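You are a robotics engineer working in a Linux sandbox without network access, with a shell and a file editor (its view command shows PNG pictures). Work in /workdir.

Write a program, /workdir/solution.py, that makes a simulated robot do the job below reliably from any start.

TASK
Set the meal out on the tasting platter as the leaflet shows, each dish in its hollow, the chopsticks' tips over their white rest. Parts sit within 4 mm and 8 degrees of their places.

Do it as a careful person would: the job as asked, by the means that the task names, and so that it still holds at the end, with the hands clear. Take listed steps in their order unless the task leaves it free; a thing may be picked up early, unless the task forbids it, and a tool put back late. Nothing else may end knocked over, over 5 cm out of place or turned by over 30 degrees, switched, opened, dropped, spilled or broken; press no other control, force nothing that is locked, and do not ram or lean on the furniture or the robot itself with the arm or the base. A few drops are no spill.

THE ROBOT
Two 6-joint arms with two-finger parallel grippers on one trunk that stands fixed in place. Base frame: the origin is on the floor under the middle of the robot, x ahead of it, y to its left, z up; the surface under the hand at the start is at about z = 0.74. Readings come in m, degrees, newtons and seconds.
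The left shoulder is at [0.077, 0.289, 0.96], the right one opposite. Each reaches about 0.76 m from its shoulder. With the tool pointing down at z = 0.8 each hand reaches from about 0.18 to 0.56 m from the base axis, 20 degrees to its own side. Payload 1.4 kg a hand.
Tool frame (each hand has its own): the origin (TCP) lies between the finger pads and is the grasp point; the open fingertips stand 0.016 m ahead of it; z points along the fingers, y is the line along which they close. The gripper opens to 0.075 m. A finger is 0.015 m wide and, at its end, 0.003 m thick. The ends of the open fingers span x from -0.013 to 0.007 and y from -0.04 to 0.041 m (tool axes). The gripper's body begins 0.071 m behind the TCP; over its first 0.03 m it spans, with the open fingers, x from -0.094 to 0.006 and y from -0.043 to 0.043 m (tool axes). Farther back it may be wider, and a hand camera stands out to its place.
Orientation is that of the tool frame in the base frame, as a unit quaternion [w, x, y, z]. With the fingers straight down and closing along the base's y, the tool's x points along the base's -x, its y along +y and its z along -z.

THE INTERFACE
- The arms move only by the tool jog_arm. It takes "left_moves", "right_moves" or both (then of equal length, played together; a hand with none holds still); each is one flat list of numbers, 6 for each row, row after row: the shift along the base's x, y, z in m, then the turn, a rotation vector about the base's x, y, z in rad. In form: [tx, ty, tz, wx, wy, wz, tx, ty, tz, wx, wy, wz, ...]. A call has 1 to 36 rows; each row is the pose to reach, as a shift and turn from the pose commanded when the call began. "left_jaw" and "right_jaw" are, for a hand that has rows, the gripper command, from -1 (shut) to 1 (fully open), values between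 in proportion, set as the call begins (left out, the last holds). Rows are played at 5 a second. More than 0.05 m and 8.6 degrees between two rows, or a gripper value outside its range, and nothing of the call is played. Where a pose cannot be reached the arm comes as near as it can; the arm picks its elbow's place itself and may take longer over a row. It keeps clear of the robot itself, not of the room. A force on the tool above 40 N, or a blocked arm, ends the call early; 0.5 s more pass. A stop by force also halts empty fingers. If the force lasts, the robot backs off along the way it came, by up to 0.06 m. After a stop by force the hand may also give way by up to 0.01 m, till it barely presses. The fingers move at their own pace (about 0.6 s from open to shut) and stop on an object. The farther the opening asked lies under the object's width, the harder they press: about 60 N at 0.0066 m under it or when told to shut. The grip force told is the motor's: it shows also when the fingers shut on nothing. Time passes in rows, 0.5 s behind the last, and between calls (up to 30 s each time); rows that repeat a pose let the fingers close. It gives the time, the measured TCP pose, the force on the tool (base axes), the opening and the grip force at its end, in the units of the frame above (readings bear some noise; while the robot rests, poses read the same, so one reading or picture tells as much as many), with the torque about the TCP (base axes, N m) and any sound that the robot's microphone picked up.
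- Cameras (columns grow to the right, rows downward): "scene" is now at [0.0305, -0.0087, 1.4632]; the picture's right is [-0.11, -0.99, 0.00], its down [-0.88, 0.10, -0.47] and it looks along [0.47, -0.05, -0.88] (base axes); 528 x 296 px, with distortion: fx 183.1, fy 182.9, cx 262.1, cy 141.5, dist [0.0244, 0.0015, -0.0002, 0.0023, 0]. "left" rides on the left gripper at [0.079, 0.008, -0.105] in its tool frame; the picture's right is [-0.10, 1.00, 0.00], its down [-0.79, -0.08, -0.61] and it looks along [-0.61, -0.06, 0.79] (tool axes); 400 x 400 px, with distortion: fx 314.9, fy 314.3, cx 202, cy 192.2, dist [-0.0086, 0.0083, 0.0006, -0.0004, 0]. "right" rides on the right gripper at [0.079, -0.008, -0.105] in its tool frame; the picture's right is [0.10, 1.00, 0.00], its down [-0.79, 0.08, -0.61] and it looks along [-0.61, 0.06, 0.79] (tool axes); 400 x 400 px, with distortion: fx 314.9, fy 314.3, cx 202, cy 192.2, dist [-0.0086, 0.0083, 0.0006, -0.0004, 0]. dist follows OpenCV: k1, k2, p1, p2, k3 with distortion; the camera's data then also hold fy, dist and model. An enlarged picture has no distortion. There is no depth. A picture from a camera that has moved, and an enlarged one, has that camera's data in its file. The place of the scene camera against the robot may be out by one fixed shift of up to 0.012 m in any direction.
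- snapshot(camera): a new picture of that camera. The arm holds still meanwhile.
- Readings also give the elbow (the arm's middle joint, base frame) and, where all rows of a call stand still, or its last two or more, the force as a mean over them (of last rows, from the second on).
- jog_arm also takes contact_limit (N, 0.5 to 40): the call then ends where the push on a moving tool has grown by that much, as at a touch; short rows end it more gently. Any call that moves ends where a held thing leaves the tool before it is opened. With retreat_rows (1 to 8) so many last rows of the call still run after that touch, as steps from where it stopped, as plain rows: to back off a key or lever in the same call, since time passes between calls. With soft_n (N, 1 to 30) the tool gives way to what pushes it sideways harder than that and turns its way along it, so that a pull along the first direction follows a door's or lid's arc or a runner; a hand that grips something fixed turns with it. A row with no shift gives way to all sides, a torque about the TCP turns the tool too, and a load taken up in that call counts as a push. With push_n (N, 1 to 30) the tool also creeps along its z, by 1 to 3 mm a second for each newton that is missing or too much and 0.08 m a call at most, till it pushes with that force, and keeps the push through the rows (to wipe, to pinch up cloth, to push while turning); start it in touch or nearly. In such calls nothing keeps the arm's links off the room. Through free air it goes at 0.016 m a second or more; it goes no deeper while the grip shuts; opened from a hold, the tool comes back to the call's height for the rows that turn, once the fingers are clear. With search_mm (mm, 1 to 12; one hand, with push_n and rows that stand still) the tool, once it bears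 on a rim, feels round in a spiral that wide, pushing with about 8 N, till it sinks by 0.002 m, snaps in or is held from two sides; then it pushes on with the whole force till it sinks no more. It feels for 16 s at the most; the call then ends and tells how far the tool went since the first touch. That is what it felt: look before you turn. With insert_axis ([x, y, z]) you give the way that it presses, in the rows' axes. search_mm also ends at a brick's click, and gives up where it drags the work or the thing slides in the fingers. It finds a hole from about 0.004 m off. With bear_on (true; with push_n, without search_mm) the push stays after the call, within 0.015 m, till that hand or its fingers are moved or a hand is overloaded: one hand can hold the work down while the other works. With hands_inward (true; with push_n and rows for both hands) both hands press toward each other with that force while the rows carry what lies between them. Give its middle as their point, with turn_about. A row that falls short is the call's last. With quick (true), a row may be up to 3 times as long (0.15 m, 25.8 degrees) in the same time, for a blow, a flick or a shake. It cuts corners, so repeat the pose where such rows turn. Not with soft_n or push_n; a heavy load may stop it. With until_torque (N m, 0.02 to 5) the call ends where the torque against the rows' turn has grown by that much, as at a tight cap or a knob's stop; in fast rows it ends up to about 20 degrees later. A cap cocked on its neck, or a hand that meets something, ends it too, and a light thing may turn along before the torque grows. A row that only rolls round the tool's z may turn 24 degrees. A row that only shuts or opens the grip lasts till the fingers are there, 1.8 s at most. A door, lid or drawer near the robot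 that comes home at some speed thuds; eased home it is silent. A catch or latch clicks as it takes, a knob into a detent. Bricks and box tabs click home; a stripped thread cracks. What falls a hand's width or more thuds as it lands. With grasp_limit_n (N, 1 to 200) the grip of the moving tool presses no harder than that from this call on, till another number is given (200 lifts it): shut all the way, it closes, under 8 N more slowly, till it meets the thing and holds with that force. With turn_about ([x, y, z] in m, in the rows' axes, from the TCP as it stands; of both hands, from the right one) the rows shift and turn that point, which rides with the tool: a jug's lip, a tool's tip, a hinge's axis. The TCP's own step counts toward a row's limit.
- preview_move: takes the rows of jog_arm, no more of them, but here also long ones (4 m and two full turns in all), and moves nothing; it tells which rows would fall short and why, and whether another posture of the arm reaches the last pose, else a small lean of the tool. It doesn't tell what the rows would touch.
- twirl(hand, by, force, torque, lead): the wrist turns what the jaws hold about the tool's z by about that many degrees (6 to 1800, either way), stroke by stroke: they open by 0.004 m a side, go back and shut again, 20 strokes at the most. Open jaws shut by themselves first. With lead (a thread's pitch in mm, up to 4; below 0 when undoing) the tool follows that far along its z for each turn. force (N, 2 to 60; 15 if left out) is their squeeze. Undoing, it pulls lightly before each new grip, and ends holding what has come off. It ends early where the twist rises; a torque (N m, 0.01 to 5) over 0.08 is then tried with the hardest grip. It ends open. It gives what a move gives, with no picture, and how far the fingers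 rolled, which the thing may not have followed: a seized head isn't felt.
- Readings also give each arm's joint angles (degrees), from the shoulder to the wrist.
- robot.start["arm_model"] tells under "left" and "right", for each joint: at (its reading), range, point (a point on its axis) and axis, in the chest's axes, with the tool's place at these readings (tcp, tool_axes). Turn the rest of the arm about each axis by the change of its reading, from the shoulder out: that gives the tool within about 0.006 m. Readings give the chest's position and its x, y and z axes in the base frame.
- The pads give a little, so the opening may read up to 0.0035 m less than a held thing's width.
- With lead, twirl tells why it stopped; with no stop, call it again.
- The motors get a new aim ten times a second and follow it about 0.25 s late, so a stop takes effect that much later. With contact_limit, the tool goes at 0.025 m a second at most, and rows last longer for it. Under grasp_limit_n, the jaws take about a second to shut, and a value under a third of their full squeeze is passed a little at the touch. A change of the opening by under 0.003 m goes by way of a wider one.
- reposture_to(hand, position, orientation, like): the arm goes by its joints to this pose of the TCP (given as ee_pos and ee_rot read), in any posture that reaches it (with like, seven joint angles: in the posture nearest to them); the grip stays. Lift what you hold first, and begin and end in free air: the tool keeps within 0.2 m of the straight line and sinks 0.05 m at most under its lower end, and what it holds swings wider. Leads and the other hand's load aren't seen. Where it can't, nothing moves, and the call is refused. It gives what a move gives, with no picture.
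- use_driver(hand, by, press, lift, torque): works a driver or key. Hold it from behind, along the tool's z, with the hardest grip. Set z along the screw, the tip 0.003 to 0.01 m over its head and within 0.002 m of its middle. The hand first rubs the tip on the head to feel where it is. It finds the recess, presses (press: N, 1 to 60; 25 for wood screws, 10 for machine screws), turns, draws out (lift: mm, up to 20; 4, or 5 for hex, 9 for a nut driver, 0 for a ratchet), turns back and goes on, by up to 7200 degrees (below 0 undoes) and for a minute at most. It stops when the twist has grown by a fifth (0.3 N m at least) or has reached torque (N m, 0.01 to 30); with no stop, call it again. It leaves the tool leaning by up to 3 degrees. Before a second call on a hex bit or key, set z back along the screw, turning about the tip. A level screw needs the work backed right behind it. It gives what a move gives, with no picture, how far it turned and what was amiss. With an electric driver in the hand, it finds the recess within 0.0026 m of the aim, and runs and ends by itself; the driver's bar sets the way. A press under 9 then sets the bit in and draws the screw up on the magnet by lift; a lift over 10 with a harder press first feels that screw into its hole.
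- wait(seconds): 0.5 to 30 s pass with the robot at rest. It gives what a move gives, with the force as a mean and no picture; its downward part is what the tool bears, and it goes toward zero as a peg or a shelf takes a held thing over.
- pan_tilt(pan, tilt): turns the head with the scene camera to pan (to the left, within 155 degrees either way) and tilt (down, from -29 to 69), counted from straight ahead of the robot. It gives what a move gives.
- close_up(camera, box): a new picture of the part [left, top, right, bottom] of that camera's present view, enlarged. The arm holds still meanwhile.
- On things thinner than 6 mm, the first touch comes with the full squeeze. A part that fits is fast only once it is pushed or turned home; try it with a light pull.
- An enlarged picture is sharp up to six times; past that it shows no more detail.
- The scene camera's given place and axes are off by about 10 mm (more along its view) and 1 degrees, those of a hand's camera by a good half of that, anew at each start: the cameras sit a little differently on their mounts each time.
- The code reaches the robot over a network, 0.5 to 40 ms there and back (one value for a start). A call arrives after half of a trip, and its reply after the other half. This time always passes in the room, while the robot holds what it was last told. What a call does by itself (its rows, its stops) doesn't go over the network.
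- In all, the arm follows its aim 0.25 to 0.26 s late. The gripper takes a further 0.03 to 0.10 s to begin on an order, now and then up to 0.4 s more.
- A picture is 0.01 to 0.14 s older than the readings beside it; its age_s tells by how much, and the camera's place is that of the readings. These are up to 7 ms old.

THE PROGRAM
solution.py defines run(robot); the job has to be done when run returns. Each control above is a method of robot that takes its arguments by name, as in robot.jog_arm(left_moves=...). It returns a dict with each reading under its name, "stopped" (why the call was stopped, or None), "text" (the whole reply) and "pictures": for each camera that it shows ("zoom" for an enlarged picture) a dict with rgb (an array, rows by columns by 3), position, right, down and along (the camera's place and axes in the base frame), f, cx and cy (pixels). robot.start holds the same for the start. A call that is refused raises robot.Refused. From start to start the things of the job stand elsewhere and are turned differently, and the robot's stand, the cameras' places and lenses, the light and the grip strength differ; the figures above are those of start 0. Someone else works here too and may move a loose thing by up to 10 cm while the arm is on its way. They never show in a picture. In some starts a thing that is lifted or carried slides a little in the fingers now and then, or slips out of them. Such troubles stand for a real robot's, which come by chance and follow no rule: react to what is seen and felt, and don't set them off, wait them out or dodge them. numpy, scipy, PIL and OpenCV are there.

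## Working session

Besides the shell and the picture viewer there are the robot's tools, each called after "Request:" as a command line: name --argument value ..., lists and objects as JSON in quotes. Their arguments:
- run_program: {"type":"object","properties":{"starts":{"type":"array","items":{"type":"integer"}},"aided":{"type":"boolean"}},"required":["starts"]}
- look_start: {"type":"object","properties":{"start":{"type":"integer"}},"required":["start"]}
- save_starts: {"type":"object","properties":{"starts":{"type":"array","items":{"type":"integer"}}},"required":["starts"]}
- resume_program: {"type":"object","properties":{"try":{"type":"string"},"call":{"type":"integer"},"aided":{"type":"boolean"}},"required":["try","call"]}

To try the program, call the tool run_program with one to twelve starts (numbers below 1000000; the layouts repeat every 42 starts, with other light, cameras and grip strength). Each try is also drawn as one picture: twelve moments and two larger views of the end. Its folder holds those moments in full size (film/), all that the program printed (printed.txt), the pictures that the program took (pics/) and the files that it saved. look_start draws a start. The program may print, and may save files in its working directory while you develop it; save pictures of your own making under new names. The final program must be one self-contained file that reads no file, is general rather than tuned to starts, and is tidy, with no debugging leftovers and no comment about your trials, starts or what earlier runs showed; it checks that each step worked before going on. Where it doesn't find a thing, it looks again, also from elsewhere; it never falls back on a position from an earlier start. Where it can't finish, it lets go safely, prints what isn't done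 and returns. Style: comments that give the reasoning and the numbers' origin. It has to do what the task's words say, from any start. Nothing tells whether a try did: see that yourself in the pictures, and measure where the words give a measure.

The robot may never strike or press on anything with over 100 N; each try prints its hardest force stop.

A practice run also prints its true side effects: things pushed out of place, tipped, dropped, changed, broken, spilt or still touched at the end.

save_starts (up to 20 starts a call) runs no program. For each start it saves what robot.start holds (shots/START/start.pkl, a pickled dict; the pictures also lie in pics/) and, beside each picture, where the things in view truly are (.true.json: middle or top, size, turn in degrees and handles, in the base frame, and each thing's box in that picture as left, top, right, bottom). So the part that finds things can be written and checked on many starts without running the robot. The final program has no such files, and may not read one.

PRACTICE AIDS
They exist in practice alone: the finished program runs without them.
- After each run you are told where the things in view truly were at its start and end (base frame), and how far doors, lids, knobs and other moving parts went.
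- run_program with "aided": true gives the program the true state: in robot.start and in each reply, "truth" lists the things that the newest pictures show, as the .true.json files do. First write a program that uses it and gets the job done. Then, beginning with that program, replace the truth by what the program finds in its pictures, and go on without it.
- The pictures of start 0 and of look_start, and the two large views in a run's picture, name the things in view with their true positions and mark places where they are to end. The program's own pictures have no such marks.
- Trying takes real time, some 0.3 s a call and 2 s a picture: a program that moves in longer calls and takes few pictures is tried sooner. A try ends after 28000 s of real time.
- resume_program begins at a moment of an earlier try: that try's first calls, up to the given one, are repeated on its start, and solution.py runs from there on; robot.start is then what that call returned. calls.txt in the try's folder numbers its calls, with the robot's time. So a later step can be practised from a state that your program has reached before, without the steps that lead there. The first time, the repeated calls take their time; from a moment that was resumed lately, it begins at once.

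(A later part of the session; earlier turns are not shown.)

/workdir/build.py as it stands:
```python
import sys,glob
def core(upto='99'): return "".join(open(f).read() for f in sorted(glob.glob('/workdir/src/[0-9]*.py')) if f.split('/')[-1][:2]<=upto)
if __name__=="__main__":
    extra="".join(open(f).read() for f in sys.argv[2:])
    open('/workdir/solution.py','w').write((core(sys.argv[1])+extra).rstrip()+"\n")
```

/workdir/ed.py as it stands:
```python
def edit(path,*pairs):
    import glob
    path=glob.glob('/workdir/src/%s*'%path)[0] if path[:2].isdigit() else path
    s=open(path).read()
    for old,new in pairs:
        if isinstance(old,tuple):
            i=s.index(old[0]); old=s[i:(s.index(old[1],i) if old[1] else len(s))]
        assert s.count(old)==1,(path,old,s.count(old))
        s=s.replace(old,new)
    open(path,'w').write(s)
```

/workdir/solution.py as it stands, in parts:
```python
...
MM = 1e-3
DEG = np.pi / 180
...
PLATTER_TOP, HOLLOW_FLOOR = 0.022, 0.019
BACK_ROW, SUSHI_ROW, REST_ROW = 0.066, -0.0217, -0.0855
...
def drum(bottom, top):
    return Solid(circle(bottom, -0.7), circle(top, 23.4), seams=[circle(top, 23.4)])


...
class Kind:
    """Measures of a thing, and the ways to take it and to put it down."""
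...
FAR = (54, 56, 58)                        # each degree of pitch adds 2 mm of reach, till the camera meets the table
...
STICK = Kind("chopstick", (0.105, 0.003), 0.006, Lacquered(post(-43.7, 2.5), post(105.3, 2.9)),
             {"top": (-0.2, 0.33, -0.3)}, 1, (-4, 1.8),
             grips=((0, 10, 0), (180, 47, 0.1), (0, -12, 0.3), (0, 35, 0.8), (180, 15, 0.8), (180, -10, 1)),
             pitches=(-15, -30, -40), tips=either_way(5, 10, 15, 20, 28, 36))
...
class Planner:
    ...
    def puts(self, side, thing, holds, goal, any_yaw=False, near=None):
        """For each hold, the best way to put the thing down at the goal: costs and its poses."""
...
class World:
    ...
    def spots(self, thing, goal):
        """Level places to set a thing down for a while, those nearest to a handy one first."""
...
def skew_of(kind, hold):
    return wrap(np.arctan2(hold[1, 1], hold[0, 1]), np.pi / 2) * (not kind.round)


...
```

```bash
cd /workdir && cat src/65_shapes.py src/70_things.py src/75_planner.py
```

```text
# ---------------------------------------------------------------- the things' outlines

class Solid:
    """A convex body: its outline as the eye sees it, and the rings round it where its colour changes."""

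    CONTRAST = np.array([0.07, 0.022, 0.022])         # a step in each channel that stands out of the grain
    FEWEST = 1                                        # points on one side of the outline

    def __init__(self, *rings, seams=(), clear=False):
        self.corners, self.seams, self.clear = np.concatenate(rings), seams, clear

    def edges(self, eye):
        toward = unit(self.corners.mean(0) - eye)
        across = unit(np.cross(toward, (0.6, 0.8, 0.01)))
        rays = self.corners - eye
        flat = rays @ np.c_[across, np.cross(toward, across)] / (rays @ toward)[:, None] * (rays @ toward).mean()
        order = cv2.convexHull(np.float32(flat), returnPoints=False)[:, 0]
        starts, runs = self.corners[order], self.corners[np.roll(order, -1)] - self.corners[order]
        lengths = np.linalg.norm(flat[np.roll(order, -1)] - flat[order], axis=1)
        counts = np.maximum(np.round(lengths / (3 * MM)).astype(int), self.FEWEST * (lengths > 1.5 * MM))
        side = np.repeat(np.arange(len(order)), counts)
        points = starts[side] + runs[side] * np.concatenate([(np.arange(n) + 0.5) / max(n, 1) for n in counts])[:, None]
        parts = [(points, unit(runs[side]), unit(np.cross(runs[side], toward)))]
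        for seam in self.seams:
            along = unit(np.roll(seam, -1, 0) - np.roll(seam, 1, 0))
            outward = np.cross(along, (0, 0, 1))
            seen = self.clear | ((unit(eye - seam) * outward).sum(1) > 0.12)
            parts.append((seam[seen], along[seen], outward[seen]))
        points, along, outward = (np.concatenate(part) for part in zip(*parts))
        keep = self.solid(points)
        return points[keep], along[keep], outward[keep], (np.arange(len(points)) >= len(side))[keep].astype(int)

    def solid(self, points):
        return np.ones(len(points), bool)

    def score(self, profiles, kind):
        return np.linalg.norm((beside(profiles, -2) - beside(profiles, 2)) / self.CONTRAST, axis=-1)


class Grooved(Solid):
    """The white rest, whose top is cut by two grooves."""

    FEWEST = 3

    def solid(self, points):
        return (points[:, 2] < 0.0205) | (np.abs(np.abs(points[:, 1]) - 0.012) > 0.0065)


class Lacquered(Solid):
    """The red part of a chopstick. Nothing else near it is so far from green."""

    FEWEST = 12

    def score(self, profiles, kind):
        return rise(profiles, 2) / 0.035


def circle(radius, z):
    return (radius * ring(36) + (0, 0, z)) * MM


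def square(half, corner, z):
    directions = ring(72)[:, :2]
    points = half * directions / np.abs(directions).max(1, keepdims=True)
    core = np.clip(points, corner - half, half - corner)
    return np.c_[core + corner * unit(points - core), np.full(72, z)] * MM


def loaf(half_x, half_y, half_z, z, power=3.3):
    """A superellipsoid: between an ellipsoid and a box."""
    section = ring(24)[:, ::-1]
    section = section / np.linalg.norm(section, power, axis=1, keepdims=True) * (0, half_y, half_z)
    return [(section * (1 - abs(x) ** power) ** (1 / power) + (x * half_x, 0, z)) * MM
            for x in 0.999 * np.sin(np.linspace(-1, 1, 17) * np.pi / 2)]


def post(x, half):
    return (box_corners(0, half, -half, half) + (x, 0, 3)) * MM


def drum(bottom, top):
    return Solid(circle(bottom, -0.7), circle(top, 23.4), seams=[circle(top, 23.4)])


# ---------------------------------------------------------------- the things
# A thing's frame lies in the middle of its underside. A chopstick's x runs from tip to butt.

class Kind:
    """Measures of a thing, and the ways to take it and to put it down."""

    def __init__(self, name, halves, height, shape, colours, turns, tip_heights, grips=((0, 0, 0),),
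                 pitches=(), leans=(0,), skews=(0,), tips=(0,)):
        self.name, self.halves, self.height, self.shape, self.colours = name, halves, height, shape, colours
        self.middle = np.array([0, 0, height / 2, 1])
        self.round = len(halves) == 1
        self.half_x, self.half_y = halves[0], halves[-1]
        rim = contour(halves, 8 * MM)[0]
        self.hull = np.r_[rim, rim + (0, 0, height)]
        # Holds: the tool's pose on the thing, with the fingertips so many mm over its underside. A grip
        # is the way that the camera looks (degrees), the place along the thing (mm), and a cost.
        forms = product(grips, (0, 10, 20, 28, 35, 40, 44, 48, 51, *pitches), leans, tip_heights)
        yaw, offset, cost, pitch, lean, tip_height = (np.array([np.hstack(form) for form in forms]) * (DEG, MM, 1, DEG, DEG, MM)).T
        self.rise = height - tip_height[0] + 6 * MM       # takes the fingertips clear of its top
        level = (tip_height + 8 * MM * np.cos(pitch) + 7.5 * MM * np.abs(np.sin(pitch))
                 + self.half_y * np.abs(np.sin(lean)))
        self.holds = shift(offset, 0, level) @ pointing(yaw, pitch, lean) @ shift(*-PAD_MIDDLE)
        self.hold_costs = cost + (pitch / (42 * DEG)) ** 2 + (lean / (10 * DEG)) ** 2 + (tip_height - tip_height[0]) / (2 * MM)
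        # Where reach is short, a thing is taken askew, and the pads set it straight; or it is put
        # down tipped about its length, and settles. A chopstick has four like sides: it is taken
        # tipped about its middle, and put down on one edge, from which it falls flat into its groove.
        self.turns = turn("z", np.arange(turns) * 2 * np.pi / turns)
        slim = height < 0.01
        self.pick_ways = self.ways(tips if slim else (0,), skews, 25, (0, 0, height / 2))
        self.put_ways = self.ways(tips, (0,), 14 if slim else 6, (0, -self.half_y * slim, 0))

    def ways(self, tips, skews, scale, pivot):
        """Turns of the thing that a hold may be applied to, with their costs."""
        tip, skew = np.array([(tip, skew) for tip in tips for skew in skews], float).T
        pivot = shift(pivot[0], pivot[1] * np.sign(tip), pivot[2])
        odd = pivot @ turn("z", skew * DEG) @ turn("x", tip * DEG) @ inv(pivot)
        costs = (tip / scale) ** 2 + 2 * (skew / 15) ** 2
        return (self.turns[:, None] @ odd).reshape(-1, 4, 4), np.tile(costs, len(self.turns))

    def width(self, hold):
        """The thing's extent between the pads."""
        return np.ptp(self.hull @ hold[..., :3, 1, None], axis=-2)[..., 0]


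def either_way(*values):
    return (0, *values, *-np.array(values))


PAD_MIDDLE = np.array([-2, 0, 8]) * MM    # in the tool frame
FAR = (54, 56, 58)                        # each degree of pitch adds 2 mm of reach, till the camera meets the table
# The measures, outlines (in mm) and colours were taken from close-ups. A colour is given in the
# pictures' three channels, with the brightness counted from the table's.
SUSHI = {name: Kind(name + " sushi", (0.019,), 0.025, shape, colours, 24, (11,), pitches=FAR)
         for name, shape, colours in [
    ("nori", drum(18.2, 18.1), {"top": (0.27, 0.14, 0.02), "side": (-1.05, 0.09, 0.075)}),
    ("cucumber", drum(18.2, 18.0), {"top": (0.27, 0.14, 0.035), "side": (-0.2, 0.13, 0.285)}),
    ("sesame", drum(18.7, 17.8), {"top": (0.62, 0.057, 0.03), "side": (0.23, 0.07, 0.027)})]}
LASAGNE = Kind("lasagne", (0.027, 0.027), 0.036,
               Solid(square(27, 6, -1), square(27, 6, 33.8), seams=[square(27, 6, 30)]),
               {"top": (0.75, 0.02, 0.0), "middle": (-0.12, 0.46, -0.48)}, 4, (14, 20),
               grips=((0, 0, 0), (0, -11, 1.5)), pitches=FAR, skews=either_way(12, 19))
POT = Kind("sauce pot", (0.0275,), 0.033,
           Solid(circle(20, -1), circle(27.3, 31.3), seams=[circle(24, 22.8)], clear=True),
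           {"top": (0.48, 0.11, 0.014), "side": (0.15, 0.085, 0.01)}, 24, (14, 19), pitches=FAR)
COOKIE = Kind("cookie", (0.0285,), 0.034,
              Solid(circle(27.9, 0.8), circle(27.3, 30.8), seams=[circle(27.3, 24.8)]),
              {"top": (-0.3, 0.13, -0.075)}, 24, (14, 19), pitches=FAR)
ROLL = Kind("summer roll", (0.046, 0.021), 0.036, Solid(*loaf(46.2, 21, 17.6, 16.6)),
            {"top": (0.745, 0.02, 0.014)}, 2, (10,), grips=((0, 0, 0), (0, 16, 0.2), (0, -16, 0.2)),
            pitches=(-15, -30, 54), leans=either_way(6, 11), skews=either_way(15, 28, 38), tips=either_way(4, 8))
REST = Kind("white rest", (0.008, 0.026), 0.022, Grooved(box_corners(0.008, 0.026, 0, 0.0211)),
            {"top": (0.78, -0.005, 0.01)}, 2, (9,), grips=((90, 0, 0), (0, 0, 0)), pitches=(-15, -30), tips=either_way(4))
# Its place along its length shows best where an end of the red lies within 60 mm on the camera's side.
STICK = Kind("chopstick", (0.105, 0.003), 0.006, Lacquered(post(-43.7, 2.5), post(105.3, 2.9)),
             {"top": (-0.2, 0.33, -0.3)}, 1, (-4, 1.8),
             grips=((0, 10, 0), (180, 47, 0.1), (0, -12, 0.3), (0, 35, 0.8), (180, 15, 0.8), (180, -10, 1)),
             pitches=(-15, -30, -40), tips=either_way(5, 10, 15, 20, 28, 36))
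STICK_TIP = (0.37, 0.13, 0.04)            # the colour of its bare wood
STICK_SEAT = 0.037                        # a chopstick's underside over the table, on the rests
STICK_GAP = 0.024                         # between the rests' two grooves

# The leaflet's steps 2 to 8: for each the kinds and their places on the platter.
SUSHI_ORDER = ("nori", "cucumber", "sesame", "sesame", "nori", "cucumber")


def in_hollow(kind, name):
    return kind, shift(*HOLLOWS[name][:2], HOLLOW_FLOOR - MM * (kind is POT))     # the pot's is deeper


STEPS = [[in_hollow(LASAGNE, "lasagne"), in_hollow(POT, "pot")],
         [in_hollow(COOKIE, "cookie"), in_hollow(ROLL, "roll")],
         *[[in_hollow(kind, f"sushi{i}") for i, there in enumerate(SUSHI_ORDER) if there == name]
           for name, kind in SUSHI.items()],
         [in_hollow(REST, "rest")],
         [(STICK, shift(0, REST_ROW + side * STICK_GAP / 2, STICK_SEAT)) for side in (1, -1)]]
PLACES = [part for step in STEPS for part in step]


class Thing:
    def __init__(self, kind, pose):
        self.kind, self.pose, self.touched = kind, pose, False

    @property
    def middle(self):
        return (self.pose @ self.kind.middle)[:3]

    @property
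    def hull(self):
        return apply(self.pose, self.kind.hull)

    @property
    def block(self):
        kind = self.kind
        return block(self.pose, kind.half_x, kind.half_y, self.hull[:, 2].max(), kind.half_x * kind.round)


def block(pose, half_x, half_y, top, corner=0.0):
    """An obstacle: an upright box with rounded corners that reaches from the table to top."""
    return np.array([pose[0, 3], pose[1, 3], yaw_of(pose), half_x, half_y, top, corner])


def clearance(points, blocks):
    """For each set of points the least distance to the blocks: below 0 inside, 0.03 m at most."""
    least = np.full(points.shape[:-2], 0.03)
    low, high = points.reshape(-1, 3).min(0) - 0.03, points.reshape(-1, 3).max(0) + 0.03
    for x, y, yaw, half_x, half_y, top, corner in blocks:
        reach = np.hypot(half_x, half_y)
        if top < low[2] or (low[:2] > (x + reach, y + reach)).any() or (high[:2] < (x - reach, y - reach)).any():
            continue
        d = np.abs((points[..., :2] - (x, y)) @ turn("z", yaw)[:2, :2]) - (half_x - corner, half_y - corner)
        aside = np.hypot(*np.moveaxis(np.maximum(d, 0), -1, 0)) + np.minimum(d.max(-1), 0) - corner
        above = points[..., 2] - top
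        distance = np.where((aside > 0) & (above > 0), np.hypot(aside, above), np.maximum(aside, above))
        least = np.minimum(least, distance.min(-1))
    return least


# ---------------------------------------------------------------- planning

def hand_points():
    """Points on the hand's surface in the tool frame, and how far each moves with the opening."""
    z = np.array([16, 10, 3, -5, -14, -26, -40, -55, -70]) * MM
    x0, x1, thick = (np.interp(-z, -FINGER[:, 0], column) for column in FINGER[:, 1:].T)
    finger = np.array([(x, y, z[i]) for i in range(len(z)) for x in np.linspace(x0[i], x1[i], 3 + i // 3)
                       for y in ((0, thick[i]) if i < 4 else (thick[i],))])
    body = np.array([(x, y, z) for x in (-0.094, -0.06, -0.025, 0.008) for y in (-0.05, 0, 0.05) for z in (-0.07, -0.1)])
    wrist = np.concatenate([0.042 * ring(6) + (-TCP_OFFSET, 0, z) for z in (-0.14, -0.19, -0.25)])
    # The camera is a cube of 22 mm behind its lens, on a stalk; it sits 8 mm off to either side.
    camera = np.concatenate([apply(camera_mount(side), box_corners(0.011, 0.011, -0.026, -0.004)) for side in SIDE])
    stalk = np.array([(x, 0, -0.11) for x in (0.03, 0.055)])
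    rigid = np.concatenate([body, wrist, camera, stalk])
    points = np.concatenate([finger, finger * (1, -1, 1), rigid])
    return points, np.outer(np.r_[np.full(len(finger), 0.5), np.full(len(finger), -0.5), np.zeros(len(rigid))], (0, 1, 0))


HAND_POINTS, HAND_SPREAD = hand_points()
LIFT = 0.045                              # the hand comes and goes upright over this height


def hand_at(poses, opening):
    return apply(poses, HAND_POINTS + HAND_SPREAD * np.asarray(opening)[..., None, None])


# The robot keeps its gripper, fingertips and hand camera out of a zone round the plate that carries
# the arms, and away from the shoulders. The measures are from preview_move.
PLATE = block(shift(), 0.15, 0.42, 0.88)
OWN_BODY = [block(shift(), 0.172, 0.47, 0.90)] + [block(shift(*shoulder(side)), 0.075, 0.075, 1.055, 0.075) for side in SIDE]
GUARDED = np.array([*product((-0.087, -0.043, 0.001), (-0.056, 0, 0.056), (-0.048, -0.07)),
                    (0, -0.02, FINGERTIP), (0, 0.02, FINGERTIP), (0.083, -0.015, -0.136), (0.083, 0.015, -0.136)])


def body_room(side, q):
    return clearance(apply(forward(side, q), GUARDED), OWN_BODY)


def stand_off(grasp):
    """From here the hand camera shows the whole thing ahead of the fingertips."""
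    return raised(grasp @ shift(z=-0.05), 0.02)


def wanting(room, ample):
    return np.clip(1 - room / ample, 0, 1) ** 2


def opening_for(kind, hold, taking):
    """Wide enough to go over a thing whose place is known to some millimetres, or to let it go."""
    spare = 0.016 if taking and kind is not STICK else 0.012 if taking else 0.009
    return np.minimum(kind.width(hold) + spare, FULL_OPENING)


class Planner:
    """Rates tool poses by reach and by room, and chooses arms and holds."""

    def __init__(self, calibration, world):
        self.cal, self.world = calibration, world
        self.failures = []                # arms and tool poses with which a try went wrong

    def rate(self, side, poses, openings, blocks):
        """The cost of working at each pose; infinite where it is out of reach or there is no room."""
        shape, poses = poses.shape[:-2], poses.reshape(-1, 4, 4)
        openings = np.broadcast_to(openings, shape).ravel()
        q = self.cal.joints(side, np.array([poses, raised(poses, LIFT)]))
        margin = joint_margin(q).min(0)
        costs, ok = np.full(len(poses), np.inf), margin > 0
        if ok.any():
            poses, q = poses[ok], q[:, ok]
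            room, own = clearance(hand_at(poses, openings[ok]), blocks), body_room(side, q).min(0)
            eye = raised(poses, 0.015) @ camera_mount(side)
            view = clearance(np.linspace(eye[:, :3, 3], poses[:, :3, 3], 24, axis=1), [PLATE])
            # Where nothing else is left, the tapered fingers may brush past a neighbour.
            cost = (3 * wanting(room, 9 * MM) + 30 * wanting(room + 2 * MM, 3.5 * MM) + 3 * wanting(own, 0.02)
                    + 1.5 * wanting(margin[ok], 14 * DEG) + 4 * wanting(view, 0.015) + 0.1 * (q[0, :, 5] / (60 * DEG)) ** 2)
            for pose in (pose for there, pose in self.failures if there == side):
                apart = poses - pose
                cost += 3 * (np.linalg.norm(apart[:, :3, 3], axis=1) < 0.03) * wanting(
                    np.linalg.norm(apart[:, :3, :3], axis=(1, 2)) / np.sqrt(2), 60 * DEG)
            costs[ok] = np.where((room > -1.5 * MM) & (own > 0), cost, np.inf)
        return costs.reshape(shape)

    def picks(self, side, thing, pose):
        """For each of the kind's holds, the best way to take the thing at this pose: costs and holds."""
        kind = thing.kind
        ways, way_costs = kind.pick_ways
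        holds = ways @ kind.holds[:, None]
        costs = self.rate(side, pose @ holds, opening_for(kind, holds, True), self.world.blocks(thing))
        costs += way_costs + kind.hold_costs[:, None]
        best = np.arange(len(holds)), costs.argmin(1)
        return costs[best], holds[best]

    def puts(self, side, thing, holds, goal, any_yaw=False, near=None):
        """For each hold, the best way to put the thing down at the goal: costs and its poses."""
        kind = thing.kind
        ways, way_costs = kind.put_ways
        if any_yaw and not kind.round:
            ways, way_costs = turn("z", np.arange(24) * 15 * DEG), np.zeros(24)
        poses = goal @ ways @ holds[:, None]
        costs = self.rate(side, poses, opening_for(kind, holds, False)[:, None], self.world.blocks(thing))
        # The flatter the camera looks over the platter, the less well it measures.
        costs += way_costs + (0 if any_yaw else 1) * ((np.pi - tilt_of(poses)) / (30 * DEG)) ** 2
        if near is not None:
            costs += np.linalg.norm((poses - near)[..., :3, :3], axis=(-2, -1))
        return costs.min(1), goal @ ways[costs.argmin(1)]

    def direct(self, thing, pose, goal, sides=tuple(SIDE)):
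        """The cheapest way to bring a thing from a pose to its goal with one hold: cost, arm, hold."""
        best = (np.inf, None, None)
        for side in sides:
            costs, holds = self.picks(side, thing, pose)
            ok = np.isfinite(costs)
            if ok.any():
                costs[ok] += self.puts(side, thing, holds[ok], goal)[0]
                if costs.min() < best[0]:
                    best = (costs.min(), side, holds[costs.argmin()])
        return best

    def relay(self, side, thing, hold, goal, spots):
        """A spot to set a held thing down from where it can be taken anew: cost and its pose there."""
        best, tried = (np.inf, None), 0
        for spot in spots:
            cost, pose = (value[0] for value in self.puts(side, thing, hold[None], spot, any_yaw=True))
            if np.isfinite(cost) and not self.world.crowded(thing, pose):
                cost += self.direct(thing, pose, goal)[0]
                best, tried = min(best, (cost, pose), key=lambda option: option[0]), tried + 1
                if best[0] < 1.5 or tried == 12:
                    break
        return best

    def choose(self, thing, goal):
        """The arm and hold to take a thing with: straight to its goal, or else by way of a relay."""
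        best = self.direct(thing, thing.pose, goal)
        if best[0] > RELAY_COST + 1:
            spots = self.world.spots(thing, goal)
            for side in SIDE:
                costs, holds = self.picks(side, thing, thing.pose)
                for i in np.argsort(costs)[:2]:
                    if costs[i] + RELAY_COST < best[0]:
                        cost = costs[i] + RELAY_COST + self.relay(side, thing, holds[i], goal, spots)[0]
                        best = min(best, (cost, side, holds[i]), key=lambda option: option[0])
        return best


RELAY_COST = 2.5


class World:
    """What stands on the table."""

    def __init__(self, calibration):
        self.cal, self.things, self.fixtures = calibration, [], []
        self.free_spots = np.zeros((0, 3))

    def blocks(self, but=None):
        platter = self.cal.platter()
        blocks = [block(platter, 2, 2, TABLE), block(platter, *PLATTER_HALF, TABLE + PLATTER_TOP),
                  block(platter @ shift(WOODEN_REST_X, REST_ROW), 0.008, 0.026, TABLE + WOODEN_REST_TOP)]
        return blocks + self.fixtures + [thing.block for thing in self.things if thing is not but]

    def missing(self, kind):
        return sum(there is kind for there, _ in PLACES) - sum(thing.kind is kind for thing in self.things)

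    def complete(self):
        return len(self.things) == len(PLACES)

    def add(self, thing):
        if self.missing(thing.kind) and not self.overlaps(thing):
            self.things.append(thing)

    def overlaps(self, thing):
        """Whether a thing's middle would lie within another. A chopstick may lie across things."""
        return any(covers(other.pose, (other.kind.half_x + 0.004, other.kind.half_y + 0.004), thing.middle)
                   for other in self.things if (other.kind is STICK) == (thing.kind is STICK))

    def crowded(self, thing, pose):
        hull = apply(pose, thing.kind.hull)
        return clearance(hull + (0, 0, 0.012), self.blocks(thing)) < 0.011

    def spots(self, thing, goal):
        """Level places to set a thing down for a while, those nearest to a handy one first."""
        r = thing.kind.half_y if thing.kind is STICK else max(thing.kind.halves)
        flats = np.array([(x, y, PLATTER_TOP) for x in (-0.145, -0.115, -0.085, 0.015, 0.125, 0.145) for y in (-0.084,)])
        spots = np.concatenate([apply(self.cal.platter(), flats), self.free_spots])
        handy = (goal[:3, 3] + (0.35, goal[1, 3], TABLE)) / 2
        return shift(*spots[np.argsort(np.linalg.norm(spots - handy, axis=1))].T)
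```

```bash
cd /workdir && cat src/80_sight.py; cat x3.py xrec.py x5.py sc.py show.sh
```

```text
# ---------------------------------------------------------------- finding things

TRAYS = {"left": (0.115, 0.08), "right": (0.115, 0.095)}          # half sides
LEAFLET = np.array([(x, y, z) for x, z in ((-0.006, 0), (0.15, 0.27), (0.2, 0)) for y in (-0.215, 0.215)])
PLATE_POINTS = np.array([*product(np.linspace(0, PLATE[3], 11), np.linspace(-1, 1, 43) * PLATE[4], (0.86, PLATE[5]))])
TRAY_FLOOR, TRAY_RIM = 0.004, 0.011
HOLDER, HOLDER_SEAT, HOLDER_TOP = (0.065, 0.026), 0.018, 0.022
TOLERANCE = np.array([0.3, 0.04, 0.04])   # of a colour: about twice its spread over things and lights
# Large and plain things first, so that no part of them is taken for a smaller one. The sushi kinds
# have one shape, so they vie for each piece.
SEARCH_ORDER = ([LASAGNE], [COOKIE], [ROLL], list(SUSHI.values()), [POT], [STICK], [REST])
WHITE = 0.8                               # all that is this much brighter than the table counts as white
# Where a kind's colour is read, if not at its top: the sauce, a chopstick on its holder, and the middle
# of what is white all over.
COLOUR_LEVELS = {POT: 0.024, STICK: 0.021, ROLL: 0.024, REST: 0.017}
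LIKE = 0.14                               # the least merit of its colours
SEEN = 0.55                               # the least share of a thing's edges that must be found


def is_grey(colour):
    return (np.abs(colour[..., 1]) < 0.04) & (np.abs(colour[..., 2]) < 0.035)


def likeness(picture, points, colour):
    """From 0 to 1, how like that colour the panorama is at these points."""
    seen = sample(picture.smooth, picture.project(points))
    return np.exp(-0.5 * (((seen - colour) / (TOLERANCE + 0.2 * np.abs(colour))) ** 2).sum(-1))


def resting(aside, up, tilt, yaw):
    return spread(aside, aside, up, tilt, tilt, yaw)


def fit_thing(kind, picture, pose, covariance):
    """The best fit from the expected pose and from searches round it. Stripes and the hollows' rims
    make false fits, so each way in which the thing may lie far off is searched apart."""
    lever = np.repeat([1, max(kind.halves) * (not kind.round)], 3)
    values, vectors = np.linalg.eigh(covariance * np.outer(lever, lever))
    steps = [covariance @ (lever * vector) / np.sqrt(value)
             for value, vector in zip(values, vectors.T) if value > (2.5 * MM) ** 2]
    starts = [pose, search(kind.shape, picture, pose, covariance)] + [
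        search(kind.shape, picture, pose @ twist(way * step), covariance / 3) for step in steps for way in (-1.5, 1.5)]

    def merit(fit):
        drift = untwist(inv(pose) @ fit.pose)
        return fit.share * min(len(fit.hits) / 20, 1) - 0.005 * drift @ np.linalg.solve(covariance, drift)

    return max((Fit(kind.shape, [picture], pose, covariance, start, (4, 3, 3)) for start in starts), key=merit)


class Sight:
    """Keeps the world up to date with what the cameras show."""

    def __init__(self, eyes, world):
        self.eyes, self.world, self.cal = eyes, world, eyes.cal
        self.let_downs = []               # kinds and spots at which the hand did not find them
        self.astray = False               # a hand's camera looked at the platter's place and missed it

    # ------------------------------------------------ the scene camera

    def survey(self):
        """Find everything anew. Both hands have to be parked."""
        close_up = self.watch_platter()
        self.read_table(self.eyes.panorama(), close_up)

    def watch_platter(self):
        riders = [apply(inv(self.cal.platter()), thing.hull) for thing in self.world.things]
        self.cal.loosen_platter(2 * MM)
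        for anew in (not riders, True):
            picture = self.eyes.find_platter() if anew else self.eyes.platter_close_up(self.cal.platter())
            if self.eyes.fit_platter(picture, [apply(self.cal.platter(), hull) for hull in riders], hunt=True).good:
                return picture
        raise Trouble("the platter is not to be seen")

    def read_table(self, panorama, close_up):
        panorama.hide(PLATE_POINTS)
        self.lift_shade(panorama)
        self.map_room(panorama)
        self.map_table(panorama)
        before, self.world.things = self.world.things, []
        self.find_things(panorama, close_up)
        # What only a hand's camera can see still stands in the way; it is measured anew before it is taken.
        for thing in before:
            if not thing.touched and not self.on_platter(thing.pose):
                self.world.add(thing)

    def find_things(self, picture, close_up):
        """Add to the world what it lacks and this picture shows."""
        picture.hide(apply(self.leaflet, LEAFLET))
        for kinds in SEARCH_ORDER:
            options = []
            for kind in filter(self.world.missing, kinds):
                for colour, pose in self.candidates(kind, picture):
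                    share, pose = self.refine(kind, pose, close_up if self.on_platter(pose) else picture)
                    thing = Thing(kind, pose)
                    # Each time that a thing could not be got at a spot makes it less likely to be there.
                    share -= 0.12 * sum(other is kind and np.linalg.norm(spot - thing.middle) < 0.01
                                        for other, spot in self.let_downs)
                    options += [(colour * share ** 2, thing)] * bool(share > SEEN)
            for _, thing in sorted(options, key=lambda option: -option[0]):
                self.world.add(thing)

    def on_platter(self, pose):
        return covers(self.cal.platter(), PLATTER_HALF, pose[:3, 3])

    def lift_shade(self, picture):
        """Count the brightness from the grey table's, with the robot's shadow on it evened out."""
        light, grey = picture.colour[..., 0], is_grey(picture.colour) & (picture.hidden == 0)
        table = picture.outline(PLAN[covers(self.cal.platter(), (0.5, 0.2), PLAN)][::7]) > 0
        usual = np.median(light[grey & table] if (grey & table).sum() > 500 else light)
        weight = np.float32(grey & (light < usual + 0.25))
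        # The shadow's edge runs along the picture's rows.
        total, count = (cv2.blur(cv2.blur(values, (71, 7)), (71, 7)) for values in (weight * (light - usual), weight))
        shade = np.minimum(total / (count + 0.01), 0)
        picture.balance(self.eyes.gains[picture.name] * np.exp(-1.1 * shade)[..., None])
        picture.smooth = np.minimum(cv2.GaussianBlur(picture.colour, (0, 0), 1.0) - np.float32([usual, 0, 0]), WHITE)

    def map_room(self, picture):
        """The leaflet, the wall, and the part of the table that things may be on."""
        plan = sample(picture.smooth, picture.project(PLAN))
        self.site = self.cal.platter()[:3, 3]
        x, y, _ = np.moveaxis(PLAN - self.site, -1, 0)
        # The leaflet's foot is a line, 0.42 m long, with white paper behind it and the table before.
        paper = np.clip((plan[..., 0] - 0.3) / 0.4, 0, 1) * (x > -0.05) * (np.abs(y) < 0.35)
        self.leaflet = best_match(paper, np.arange(-24, 25, 2) * DEG, lambda x, y: (np.abs(x) < 0.02) * np.where(
            (x > 0) & (np.abs(y) < 0.21), 1, -1.0 * (np.abs(y) < 0.24)))
        # The table is 1.3 m wide, with the platter within 0.07 m of its middle and 0.27 m or more from
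        # its front edge. The wall is 0.1 m from its left edge; the forearm reaches 0.05 m beyond the wrist.
        ended = (is_grey(plan)[np.abs(x[:, 0]) < 0.2].mean(0) < 0.6) & (y[0] > 0.58) | (y[0] > 0.7)
        edge = PLAN[0, ended, 1].min(initial=PLAN[0, -1, 1])
        self.area = (np.abs(PLAN[..., 1] - edge + 0.65) < 0.64) & (x > -0.28) & (PLAN[..., 0] < 0.83)
        self.room = [block(self.leaflet @ shift(0.1), 0.1, 0.21, TABLE + 0.08),
                     block(self.leaflet @ shift(0.115), 0.085, 0.21, TABLE + 0.3),
                     block(shift(0.5, edge + 0.15), 1.0, 0.1, 2.0)]

    def map_table(self, picture):
        """The trays to both sides of the platter, the chopsticks' holder before it, and the bare spots."""
        pixels = picture.project(PLAN + (0, 0, 0.007))
        plan, open_view = sample(picture.smooth, pixels), self.area & (sample(picture.hidden, pixels, cv2.INTER_NEAREST) == 0)
        x, y, _ = np.moveaxis(PLAN - self.site, -1, 0)
        warm = np.clip((plan[..., 1] - 0.045) / 0.08, 0, 1) * open_view * ~covers(self.cal.platter(), PLATTER_HALF + 0.012, PLAN)
        self.trays, rims = [], []
        for side, (half_x, half_y) in TRAYS.items():
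            halves = np.array([half_x, half_y])
            tray = best_match(warm * (y * SIDE[side] > 0), np.arange(-30, 31, 4) * DEG, patch(*halves, against=0.5))
            self.trays.append((tray, halves))
            for sign in (-1, 1):
                rims += [block(tray @ shift(x=sign * half_x), 0.004, half_y, TABLE + TRAY_RIM),
                         block(tray @ shift(y=sign * half_y), half_x, 0.004, TABLE + TRAY_RIM)]
            warm = warm * ~covers(tray, halves + 0.012, PLAN)
        self.holder = best_match(warm * (np.abs(y) < 0.35), np.arange(0, 180, 3) * DEG, patch(*HOLDER, against=0.7), 0.1)
        self.world.fixtures = self.room + rims + [block(self.holder, *HOLDER, TABLE + 0.004)] + [
            block(self.holder @ shift(end), 0.011, 0.028, TABLE + HOLDER_TOP) for end in (-0.055, 0.055)]
        bare = is_grey(plan) & (np.abs(plan[..., 0]) < 0.45) & open_view
        spots = (cv2.distanceTransform(np.uint8(bare), cv2.DIST_L2, 5) * CELL > 0.04) & (np.abs(y) < 0.45) & (x < 0.12)
        self.world.free_spots = PLAN[::8, ::8][spots[::8, ::8]]

    def ground(self, points):
        """The points brought down onto what lies under them: table, tray or platter."""
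        z = TABLE + np.max([TRAY_FLOOR * covers(tray, halves, points) for tray, halves in self.trays]
                           + [PLATTER_TOP * covers(self.cal.platter(), PLATTER_HALF, points)], 0)
        return np.concatenate([points[..., :2], z[..., None]], -1)

    def candidates(self, kind, picture):
        """The poses at which a kind's colours fit best, outside the things found so far, with their merits."""
        ground, halves = self.ground(PLAN), kind.halves
        top = ground + (0, 0, COLOUR_LEVELS.get(kind, kind.height - 2 * MM))
        taken = picture.hidden.copy()
        for thing in self.world.things:
            taken |= picture.outline(apply(thing.pose, thing.kind.shape.corners))
        pixels = picture.project(top)
        free = picture.inside(pixels) & (sample(taken, pixels, cv2.INTER_NEAREST) == 0)
        yaws = np.zeros(1) if kind.round else np.arange(0, 360 / max(len(kind.turns), 2), 3 if kind is STICK else 7.5) * DEG
        halves = np.array((0.075, 0.003) if kind is STICK else np.subtract(halves, 2 * MM))
        template = patch(*halves, band=0.008, against=0.0 if "side" in kind.colours else 0.5 if kind is REST else 0.3)
        merits = match(likeness(picture, top, kind.colours["top"]) * free, yaws, template, 1.42 * halves.max() + 0.015)
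        merits *= self.area
        if "middle" in kind.colours:
            merits *= cv2.blur(likeness(picture, top, kind.colours["middle"]), (3, 3))
        if "side" in kind.colours:
            toward = unit((picture.eye - ground) * (1, 1, 0)) * kind.shape.corners[0, 0]
            merits *= np.mean([likeness(picture, (ground + top) / 2 + toward @ T[:3, :3], kind.colours["side"])
                               for T in turn("z", np.array([-40, 0, 40]) * DEG)], 0)
        options = []
        # A thing's own hollow is a likelier spot than any other.
        for place in (self.cal.platter() @ place for there, place in PLACES if there is kind is not STICK):
            merit = 1.6 * merits[:, covers(place, (0.005, 0.005), PLAN)].max(initial=0)
            options += [(merit, place)] * bool(merit > LIKE)
        for _ in range(self.world.missing(kind) + 2):
            k, i, j = np.unravel_index(merits.argmax(), merits.shape)
            merit, pose = merits[k, i, j], upright(*ground[i, j], yaws[k])
            if merit < LIKE:
                break
            options.append((merit, self.as_stick(picture, raised(pose, 0.021)) if kind is STICK else pose))
            merits[:, covers(pose, halves[[0, -1]] + 0.01, PLAN)] = 0
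        return options

    def as_stick(self, picture, red):
        """A chopstick's pose from the top of its red part: which way its tip lies, and on what."""
        lines = np.stack(np.broadcast_arrays(np.arange(-0.095, -0.05, 0.003), np.arange(-8, 9)[:, None] * MM, 0), -1)

        def tip_seen(way):
            """A thin streak of bare wood, unlike what lies to both sides of it."""
            like = likeness(picture, apply(way, lines), STICK_TIP).mean(1)
            return (like[4:-4] - np.maximum(like[:-8], like[8:])).max()

        pose = max((way @ shift(-0.03) for way in (red, red @ turn("z", np.pi))), key=tip_seen)
        return self.settled(STICK, raised(pose, -STICK.height), picture)

    def settled(self, kind, pose, picture):
        """The pose slid along the line of sight till the thing rests on what is there."""
        pixel = picture.project(apply(pose, np.array([(0, 0, 0.7 * kind.height)])))

        def at(z):
            return upright(*picture.on_plane(pixel, z + 0.7 * kind.height)[0, :2], z, yaw_of(pose))

        # Where it would lie in a hollow, on the rests or on the holder, with the half sides of each.
        seats = [(self.cal.platter() @ place, (0.04, 0.016) if kind is STICK else (0.005, 0.005))
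                 for there, place in PLACES if there is kind] + [(raised(self.holder, HOLDER_SEAT), (0.05, 0.025))] * (kind is STICK)
        for seat, halves in seats:
            if covers(seat, halves, at(seat[2, 3])[:3, 3]):
                return at(seat[2, 3])
        return next(at(z) for z in TABLE + np.array([PLATTER_TOP, TRAY_FLOOR, 0]) if self.ground(at(z)[:3, 3])[2] > z - MM)

    def refine(self, kind, pose, picture):
        """A candidate's share of edges and its exact pose."""
        doubt = resting(4 * MM, 0.5 * MM, 0.7 * DEG, (2 if kind is STICK else 6) * DEG)
        fit = fit_thing(kind, picture, pose, doubt)
        fit = Fit(kind.shape, [picture], self.settled(kind, fit.pose, picture), doubt, reaches=(3, 3))
        return fit.share * min(len(fit.hits) / 20, 1), fit.pose

    # ------------------------------------------------ the hand cameras

    def look(self, arm):
        """A picture from the hand. Where it shows the platter, that sets the hand's pose right."""
        picture = self.eyes.take(arm.side)
        picture.hide(PLATE_POINTS)
        hulls = [thing.hull for thing in self.world.things]
        fit = self.eyes.fit_platter(picture, hulls)
        if not fit.good and len(fit.hits) > 60:
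            self.cal.loosen_platter(3 * MM)
            fit = self.eyes.fit_platter(picture, hulls, hunt=True)
        self.astray = len(fit.hits) > 60 and fit.share < 0.35
        return picture

    def look_round(self, arm):
        picture = self.look(arm)
        self.lift_shade(picture)
        self.find_things(picture, picture)

    def locate(self, thing, arm, sigma):
        """Measure a thing that stands before the hand."""
        picture = self.look(arm)
        distance = np.linalg.norm(thing.middle - picture.eye)
        for other in self.world.things:
            if other is not thing and (other.kind is STICK or np.linalg.norm(other.middle - picture.eye) < distance):
                picture.hide(other.hull, 1)
        turning = (1 if thing.kind is STICK else 3) * DEG
        fit = fit_thing(thing.kind, picture, thing.pose, resting(sigma, 1.5 * MM, 1.5 * DEG, turning))
        if fit.share < SEEN or fit.hits.sum() < 12:
            self.let_downs.append((thing.kind, thing.middle))
            raise Trouble(f"the {thing.kind.name} is not where it was")
        thing.pose = fit.pose

    def in_hand(self, thing, arm, hold):
        """The hold that a thing is in, and whether it has slid from the given one. Between the pads it can
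        slide, and swing about the closing line. A slide along the camera's view hardly shows, so without
        one across it, it takes a far better fit to believe in it."""
        thing.pose = arm.pose @ inv(hold)
        picture = self.look(arm)
        thing.pose = arm.pose @ inv(hold)
        pads = hold @ shift(*PAD_MIDDLE) @ turn("y", -37 * DEG)
        to_thing = (untwist(pads @ twist(1e-6 * np.eye(6)) @ inv(pads)) / 1e-6).T
        doubts = (spread(1.2 * MM, 0.8 * MM, 0.7 * MM, 0.7 * DEG, 1 * DEG, 1 * DEG),
                  spread(5 * MM, 0.8 * MM, 5 * MM, 0.7 * DEG, 5 * DEG, (1 if thing.kind is STICK else 3) * DEG))
        firm, slid = (fit_thing(thing.kind, picture, thing.pose, to_thing @ doubt @ to_thing.T) for doubt in doubts)
        aside = np.linalg.norm((firm.pose - thing.pose) @ thing.kind.middle) > 2.5 * MM
        fit = slid if slid.share > firm.share + (0.03 if aside else 0.18) else firm
        if fit.share > 0.45:
            thing.pose = fit.pose
        return inv(thing.pose) @ arm.pose, fit is slid

NAMES={'nori':SUSHI['nori'],'cucumber':SUSHI['cucumber'],'sesame':SUSHI['sesame'],'lasagne':LASAGNE,'peanut':POT,'mint':ROLL,'small':COOKIE,'red':STICK}
def kind_of(t): return REST if t['name']=='chopstick rest' else NAMES.get(t['name'].split()[0]) if 'tray' not in t['name'] else None
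LOG=open('log.txt','w'); DATA=[]; G={}
def fm(x): return '['+' '.join('%.1f'%v for v in x)+']' if isinstance(x,np.ndarray) else '%.2f'%x if isinstance(x,float) else x
_print=print
def note(*a): _print(len(G['r'].log),*map(fm,a),file=LOG,flush=True)
def print(*a):
    note('!!',*a)
    if 'Looking' not in a[0]: _print(*a)
def truth(n=1): return list({(t['name'],tuple(t['centre'])):t for c in G['r'].log[-n:] for t in c[2].get('truth',[])}.values())
def keep(tag,pic,thing=None,arm=None,guess=None,tr=None,**k):
    j=G['j']; data=dict(rgb=np.uint8(np.clip(np.round(pic.raw),0,255)),f=pic.focal[0],fy=pic.focal[1],cx=pic.centre[0],cy=pic.centre[1],dist=pic.distortion)
    DATA.append(dict(tag=tag,call=len(G['r'].log),data=data,pose=pic.pose,name=pic.name,gains=j.eyes.gains[pic.name],kind=thing and thing.kind.name,guess=guess,tool=arm and arm.pose,opening=arm and arm.opening,truth=tr or truth(),platter=j.cal.platter(),things=[(t.kind.name,t.pose) for t in j.world.things],**k))
def rel(p,T):
    """a true point, moved by the error of the platter's estimate"""
    pl=[t for t in T if t['name']=='tasting platter']
    if pl: G['pl']=np.array(pl[0]['centre'][:2])
    return p+np.r_[G['j'].cal.platter()[:2,3]-G['pl'],0] if 'pl' in G else p
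def err(thing,T):
    c=[t for t in T if kind_of(t) is thing.kind]
    if not c: return np.zeros(0),0
    t=min(c,key=lambda t:np.linalg.norm(t['centre']-thing.middle)); return (thing.middle-rel(np.array(t['centre']),T))*1e3,t['tilt']
def wrapm(cls,name):
    def deco(f):
        old=getattr(cls,name); setattr(cls,name,lambda s,*a,**k:f(old,s,*a,**k))
    return deco
_ft=fit_thing
def fit_thing(*a): f=_ft(*a); G['fits'].append(f); return f
G['fits']=[]
@wrapm(Sight,'look')
def _(old,s,arm):
    G['pic']=p=old(s,arm); G['fits']=[]
    if s.astray: note('astray')
    return p
@wrapm(Sight,'read_table')
def _(old,s,pano,close):
    T=truth(8); old(s,pano,close); keep('pano',pano,tr=T); keep('close',close,tr=T); j=G['j']; out=[]
    for t in s.world.things:
        e,tilt=err(t,T)
        if np.linalg.norm(e)>(2.2 if s.on_platter(t.pose) else 7) or tilt>3 and t.kind is not STICK: out+=[t.kind.name[:6],e,tilt]
    if not s.world.complete(): out+=['MISSING']+[k.name for ks in SEARCH_ORDER for k in ks if s.world.missing(k)]
    if out and all(a.calibrated for a in j.arms.values()): note('survey',*out)
    if 'last' in G:
        part=G.pop('last'); goal=(j.cal.platter()@part.place@part.kind.middle)[:3]; c=[t for t in s.world.things if t.kind is part.kind]; tt=[t for t in T if kind_of(t) is part.kind]
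        if c:
            t=min(c,key=lambda t:np.linalg.norm(t.middle-goal)); o=j.offset(t,part.place)
            if tt: x=min(tt,key=lambda x:np.linalg.norm(x['centre']-goal)); note('  =>','seen',(t.middle-goal)*1e3,'%.0fd'%(o[1]/DEG),'true',(rel(np.array(x['centre']),T)-goal)*1e3,'tilt',x['tilt'])
            else: note('  =>','seen',(t.middle-goal)*1e3,'%.0fd'%(o[1]/DEG))
@wrapm(Sight,'look_round')
def _(old,s,arm):
    n=len(s.world.things); old(s,arm); keep('round',G['pic'],None,arm); note('round',*[x for t in s.world.things[n:] for x in (t.kind.name,err(t,truth())[0])])
@wrapm(Sight,'locate')
def _(old,s,thing,arm,sigma):
    g=thing.pose
    try: old(s,thing,arm,sigma)
    finally: keep('locate',G['pic'],thing,arm,g,sigma=sigma); note(' loc',G['fits'][-1].share,err(thing,truth())[0])
@wrapm(Sight,'in_hand')
def _(old,s,thing,arm,hold):
    h,sl=old(s,thing,arm,hold); keep('held',G['pic'],thing,arm,arm.pose@inv(hold)); e,tilt=err(thing,truth())
    note(' held',*[f.share for f in G['fits']],'d',((inv(h)-inv(hold))@thing.kind.middle)[:3]*1e3,'e',e,tilt,'SLID'*sl); return h,sl
@wrapm(Planner,'choose')
def _(old,s,thing,goal):
    r=old(s,thing,goal); note('---',thing.kind.name,thing.pose[:2,3]*100,float(r[0]),r[1],'' if r[2] is None else 'tilt %.0f'%(180-tilt_of(thing.pose@r[2])/DEG)); return r
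@wrapm(Job,'put')
def _(old,s,arm,thing,place):
    if not any(place is p for _,p in PLACES): note(' RELAY/BACK',(s.cal.platter()@place)[:3,3]*100)
    G['place']=place; old(s,arm,thing,place)
@wrapm(Job,'let_go')
def _(old,s,arm,thing):
    note(' down',((arm.pose@inv(s.hold)-s.cal.platter()@G['place'])@thing.kind.middle)[:3]*1e3,'F',float(arm.reply[arm.side+'_force'][2]),'tilt %.0f'%(180-tilt_of(arm.pose)/DEG)); old(s,arm,thing)
@wrapm(Job,'move')
def _(old,s,thing,part):
    old(s,thing,part); G['last']=part
@wrapm(Job,'back_off')
def _(old,s,arm,thing,origin):
    note(' back_off open',float(arm.opening*1e3),arm.pose[:3,3]*100); old(s,arm,thing,origin)
def run(robot):
    import traceback
    G['r']=robot=Rec(robot); G['j']=job=Job(robot)
    try: job.run()
    except Exception: note(traceback.format_exc()); _print(traceback.format_exc()[-300:])
    finally:
        for i,c in enumerate(robot.log):
            for line in c[2]['text'].split('\n'):
                if any(w in line for w in('leant','stopped','sound','slid','heard')): _print('CALL',i+1,line[:160],file=LOG)
        LOG.flush(); pickle.dump(DATA,open('data.pkl','wb'))
import pickle
np.set_printoptions(precision=2,suppress=True,linewidth=200)
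class Rec:
    """records every call"""
    def __init__(s,r): s.r=r; s.start=r.start; s.Refused=r.Refused; s.log=[]
    def __getattr__(s,n):
        def f(**k):
            o=getattr(s.r,n)(**k); s.log.append((n,k,o)); return o
        return f
# practice only: try the far holds
def work(s):
    for side,arm in s.arms.items(): arm.swing(parked(side))
    s.eyes.aim_head()
    for k,pitch,tip,off,lean,skew in [(ROLL,48,10,0,0,28),(ROLL,48,10,0,11,38),(ROLL,40,10,16,6,15),(ROLL,51,10,-16,0,28),(LASAGNE,56,20,0,0,19),(LASAGNE,56,20,-11,0,19)]:
        s.survey(); best=(np.inf,)
        K=Kind(k.name,k.halves,k.height,k.shape,k.colours,len(k.turns),(tip,),grips=((0,off,0),),pitches=(pitch,),leans=(lean,-lean),skews=(skew,-skew)); old=k.holds,k.hold_costs,k.pick_ways
        k.holds,k.hold_costs,k.pick_ways=K.holds[-2:],K.hold_costs[-2:],K.pick_ways
        for t in s.world.things:
            for side in SIDE if t.kind is k else ():
                c,h=s.planner.picks(side,t,t.pose); best=min(best,(c.min(),side,h[c.argmin()],t),key=lambda b:b[0])
        k.holds,k.hold_costs,k.pick_ways=old
        note('!! TEST',k.name,pitch,tip,off,lean,skew,float(best[0]),*[str((x['centre'],x['yaw'],x['tilt'])) for x in truth(8) if kind_of(x) is k])
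        if np.isfinite(best[0]):
            _,side,h,t=best; arm=s.use(side); origin=t.pose; jaw=arm.jaw
            def j(o,**kw):
                jaw(o,**kw)
                if o==0: note('!! closed',float(arm.opening*1e3))
            arm.jaw=j
            try: s.take(arm,t,h); note('!! taken')
            except Trouble as e: note('!!',str(e))
            arm.jaw=jaw; s.back_off(arm,t,origin); s.planner.failures=[]; s.park(side); s.eyes.take('scene')
            note('!! after',*[str((x['centre'],x['yaw'],x['tilt'])) for x in truth(1) if kind_of(x) is k])
Job.work=work; TROUBLES=1
"""summary of aided runs: python3 sc.py 018"""
from lib import *
import re
def score(pl,things):
    """pl=(x,y,yaw); things=[(kind,x,y,z,yaw,tilt)]"""
    P=upright(pl[0],pl[1],TABLE,pl[2]*DEG); best=None
    for dy in np.arange(-.5,.51,.1):
        Q=P@turn('z',dy*DEG); out=[]
        for k,place in PLACES:
            g=(Q@place@k.middle)[:3]; c=[t for t in things if t[0] is k]
            if not c: out.append((k.name,99,0,0)); continue
            t=min(c,key=lambda t:np.linalg.norm(t[1:4]-g)); a=0 if k.round else abs(wrap(t[4]*DEG-yaw_of(Q),2*np.pi/len(k.turns)))/DEG
            out.append((k.name,np.linalg.norm(t[1:4]-g)*1e3,a,0 if k is STICK and t[5]>30 else t[5]))
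        e=sum(min(o[1],4)**2 for o in out)
        if best is None or e<best[0]: best=e,out
    return best[1]
def brief(out):
    w=sorted(out,key=lambda o:-o[1]); ok=all(o[1]<=4 and o[2]<=8 and o[3]<=8 for o in out)
    return ('OK  ' if ok else 'FAIL')+' '+' '.join('%s %.1f'%(o[0][:5],o[1]) for o in w[:3])+' turn %.0f tilt %.0f'%(max(o[2] for o in out),max(o[3] for o in out))
if __name__=='__main__':
  for d in sorted(glob.glob(f'runs/{sys.argv[1]}*'),key=lambda d:int(d.split('start')[1])):
    L=open(d+'/log.txt').read(); D=pickle.load(open(d+'/data.pkl','rb')); T=[x for x in D if x['tag']=='pano'][-1]['truth']; s=''
    if T:
        pl=[t for t in T if t['name']=='tasting platter'][0]
        s=brief(score((*pl['centre'][:2],pl['yaw']),[(kind_of(t),*t['centre'],t['yaw'],t['tilt']) for t in T if kind_of(t)]))
    print(d[5:],s,'| moves',L.count(' --- '),'relay',L.count('RELAY'),'round',L.count(' round'),'astray',L.count('astray'))
    for l in L.split('\n'):
        m=re.search(r'seen \[(.*?)\].*true \[(.*?)\] tilt (\d+)',l)
        if m:
            a,b=(np.array(x.split(),float) for x in m.groups()[:2])
            if np.linalg.norm(b)<15 and (np.linalg.norm(b)>2.8 or np.linalg.norm(a-b)>2.2 or int(m[3])>3): print('     ',name,l[:90])
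        if ' --- ' in l: name=l.split()[2]
        if '!!' in l and 'set out' not in l or 'MISSING' in l or 'Traceback' in l or 'Error' in l or l.startswith('CALL'): print('     ',l[:130])
# usage: show.sh RUN [grep]   one line per move
for d in runs/$1*; do echo "== $d"; sed -E 's/^[0-9]+ (---|!!)/\n&/; s/^[0-9]+ +(loc|held|down|=>)/\1/; s/ sushi//g; s/\b0\././g' $d/log.txt | cut -c1-170 | tr '\n' '|' | sed 's/||/\n/g; s/  */ /g' | grep -E "${2:-.}"; done
```

```bash
cd /workdir && cat > /tmp/e.py <<'EOF'
from ed import edit
edit('90',("""            direct = self.planner.puts(side, thing, self.hold[None], goal)[0][0]
            detour, spot = np.inf, None
""","""            direct = self.planner.puts(side, thing, self.hold[None], goal)[0][0]
            # Taken well askew, a thing shifts between the pads by up to 10 mm, so it is better taken anew.
            direct += 3 * RELAY_COST * (abs(skew_of(thing.kind, hold)) > 22 * DEG)
            detour, spot = np.inf, None
"""))
edit('75',("""        r = thing.kind.half_y if thing.kind is STICK else max(thing.kind.halves)
        flats = np.array([(x, y, PLATTER_TOP) for x in (-0.145, -0.115, -0.085, 0.015, 0.125, 0.145) for y in (-0.084,)])
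""","""        flats = np.array([(x, REST_ROW + 1.5 * MM, PLATTER_TOP) for x in (-0.145, -0.115, -0.085, 0.015, 0.125, 0.145)])
"""),("def spots(self, thing, goal):","def spots(self, goal):"),("self.world.spots(thing, goal)","self.world.spots(goal)"),
("""LIFT = 0.045                              # the hand comes and goes upright over this height
""","""LIFT = 0.045                              # the hand comes and goes upright over this height
RELAY_COST = 2.5                          # of setting a thing down on the way; an easy hold costs under 1
"""),("""RELAY_COST = 2.5


class World""","""class World"""))
edit('90',("self.world.spots(thing, goal)","self.world.spots(goal)"))
edit('60',("""            patch = red[top:v + 70, left:u + 50]
            dark = patch < np.percentile(patch, (5, 65)) @ (0.62, 0.38)
""","""            window = red[top:v + 70, left:u + 50]
            dark = window < np.percentile(window, (5, 65)) @ (0.62, 0.38)
"""))
edit('70',(("SUSHI = {name","LASAGNE = Kind"),"""SUSHI = {name: Kind(name + " sushi", (0.019,), 0.025, shape, {"top": top, "side": side}, 24, (11,), pitches=FAR)
         for name, shape, top, side in [("nori", drum(18.2, 18.1), (0.27, 0.14, 0.02), (-1.05, 0.09, 0.075)),
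                                        ("cucumber", drum(18.2, 18.0), (0.27, 0.14, 0.035), (-0.2, 0.13, 0.285)),
                                        ("sesame", drum(18.7, 17.8), (0.62, 0.057, 0.03), (0.23, 0.07, 0.027))]}
"""))
EOF
PYTHONPATH=. python3 /tmp/e.py && python3 build.py 90 && awk 'length>120{print FILENAME": "FNR": "length}' src/*.py; python3 -m pyflakes solution.py 2>&1 | head; python3 -m pylint --version 2>&1 | head -1; grep -n "spots(" *.py | grep -v solution | head
```

```text
src/30_platter.py: 59: 126
src/60_eyes.py: 15: 122
src/60_eyes.py: 79: 122
src/60_eyes.py: 176: 121
src/70_things.py: 18: 131
src/70_things.py: 23: 127
src/70_things.py: 71: 122
src/75_planner.py: 9: 121
src/75_planner.py: 16: 122
src/75_planner.py: 31: 125
src/75_planner.py: 76: 124
src/80_sight.py: 139: 126
src/80_sight.py: 141: 129
src/80_sight.py: 151: 121
src/80_sight.py: 173: 124
src/80_sight.py: 219: 133
src/80_sight.py: 223: 123
src/90_job.py: 150: 121
python3.13: No module named pyflakes
python3.13: No module named pylint
```

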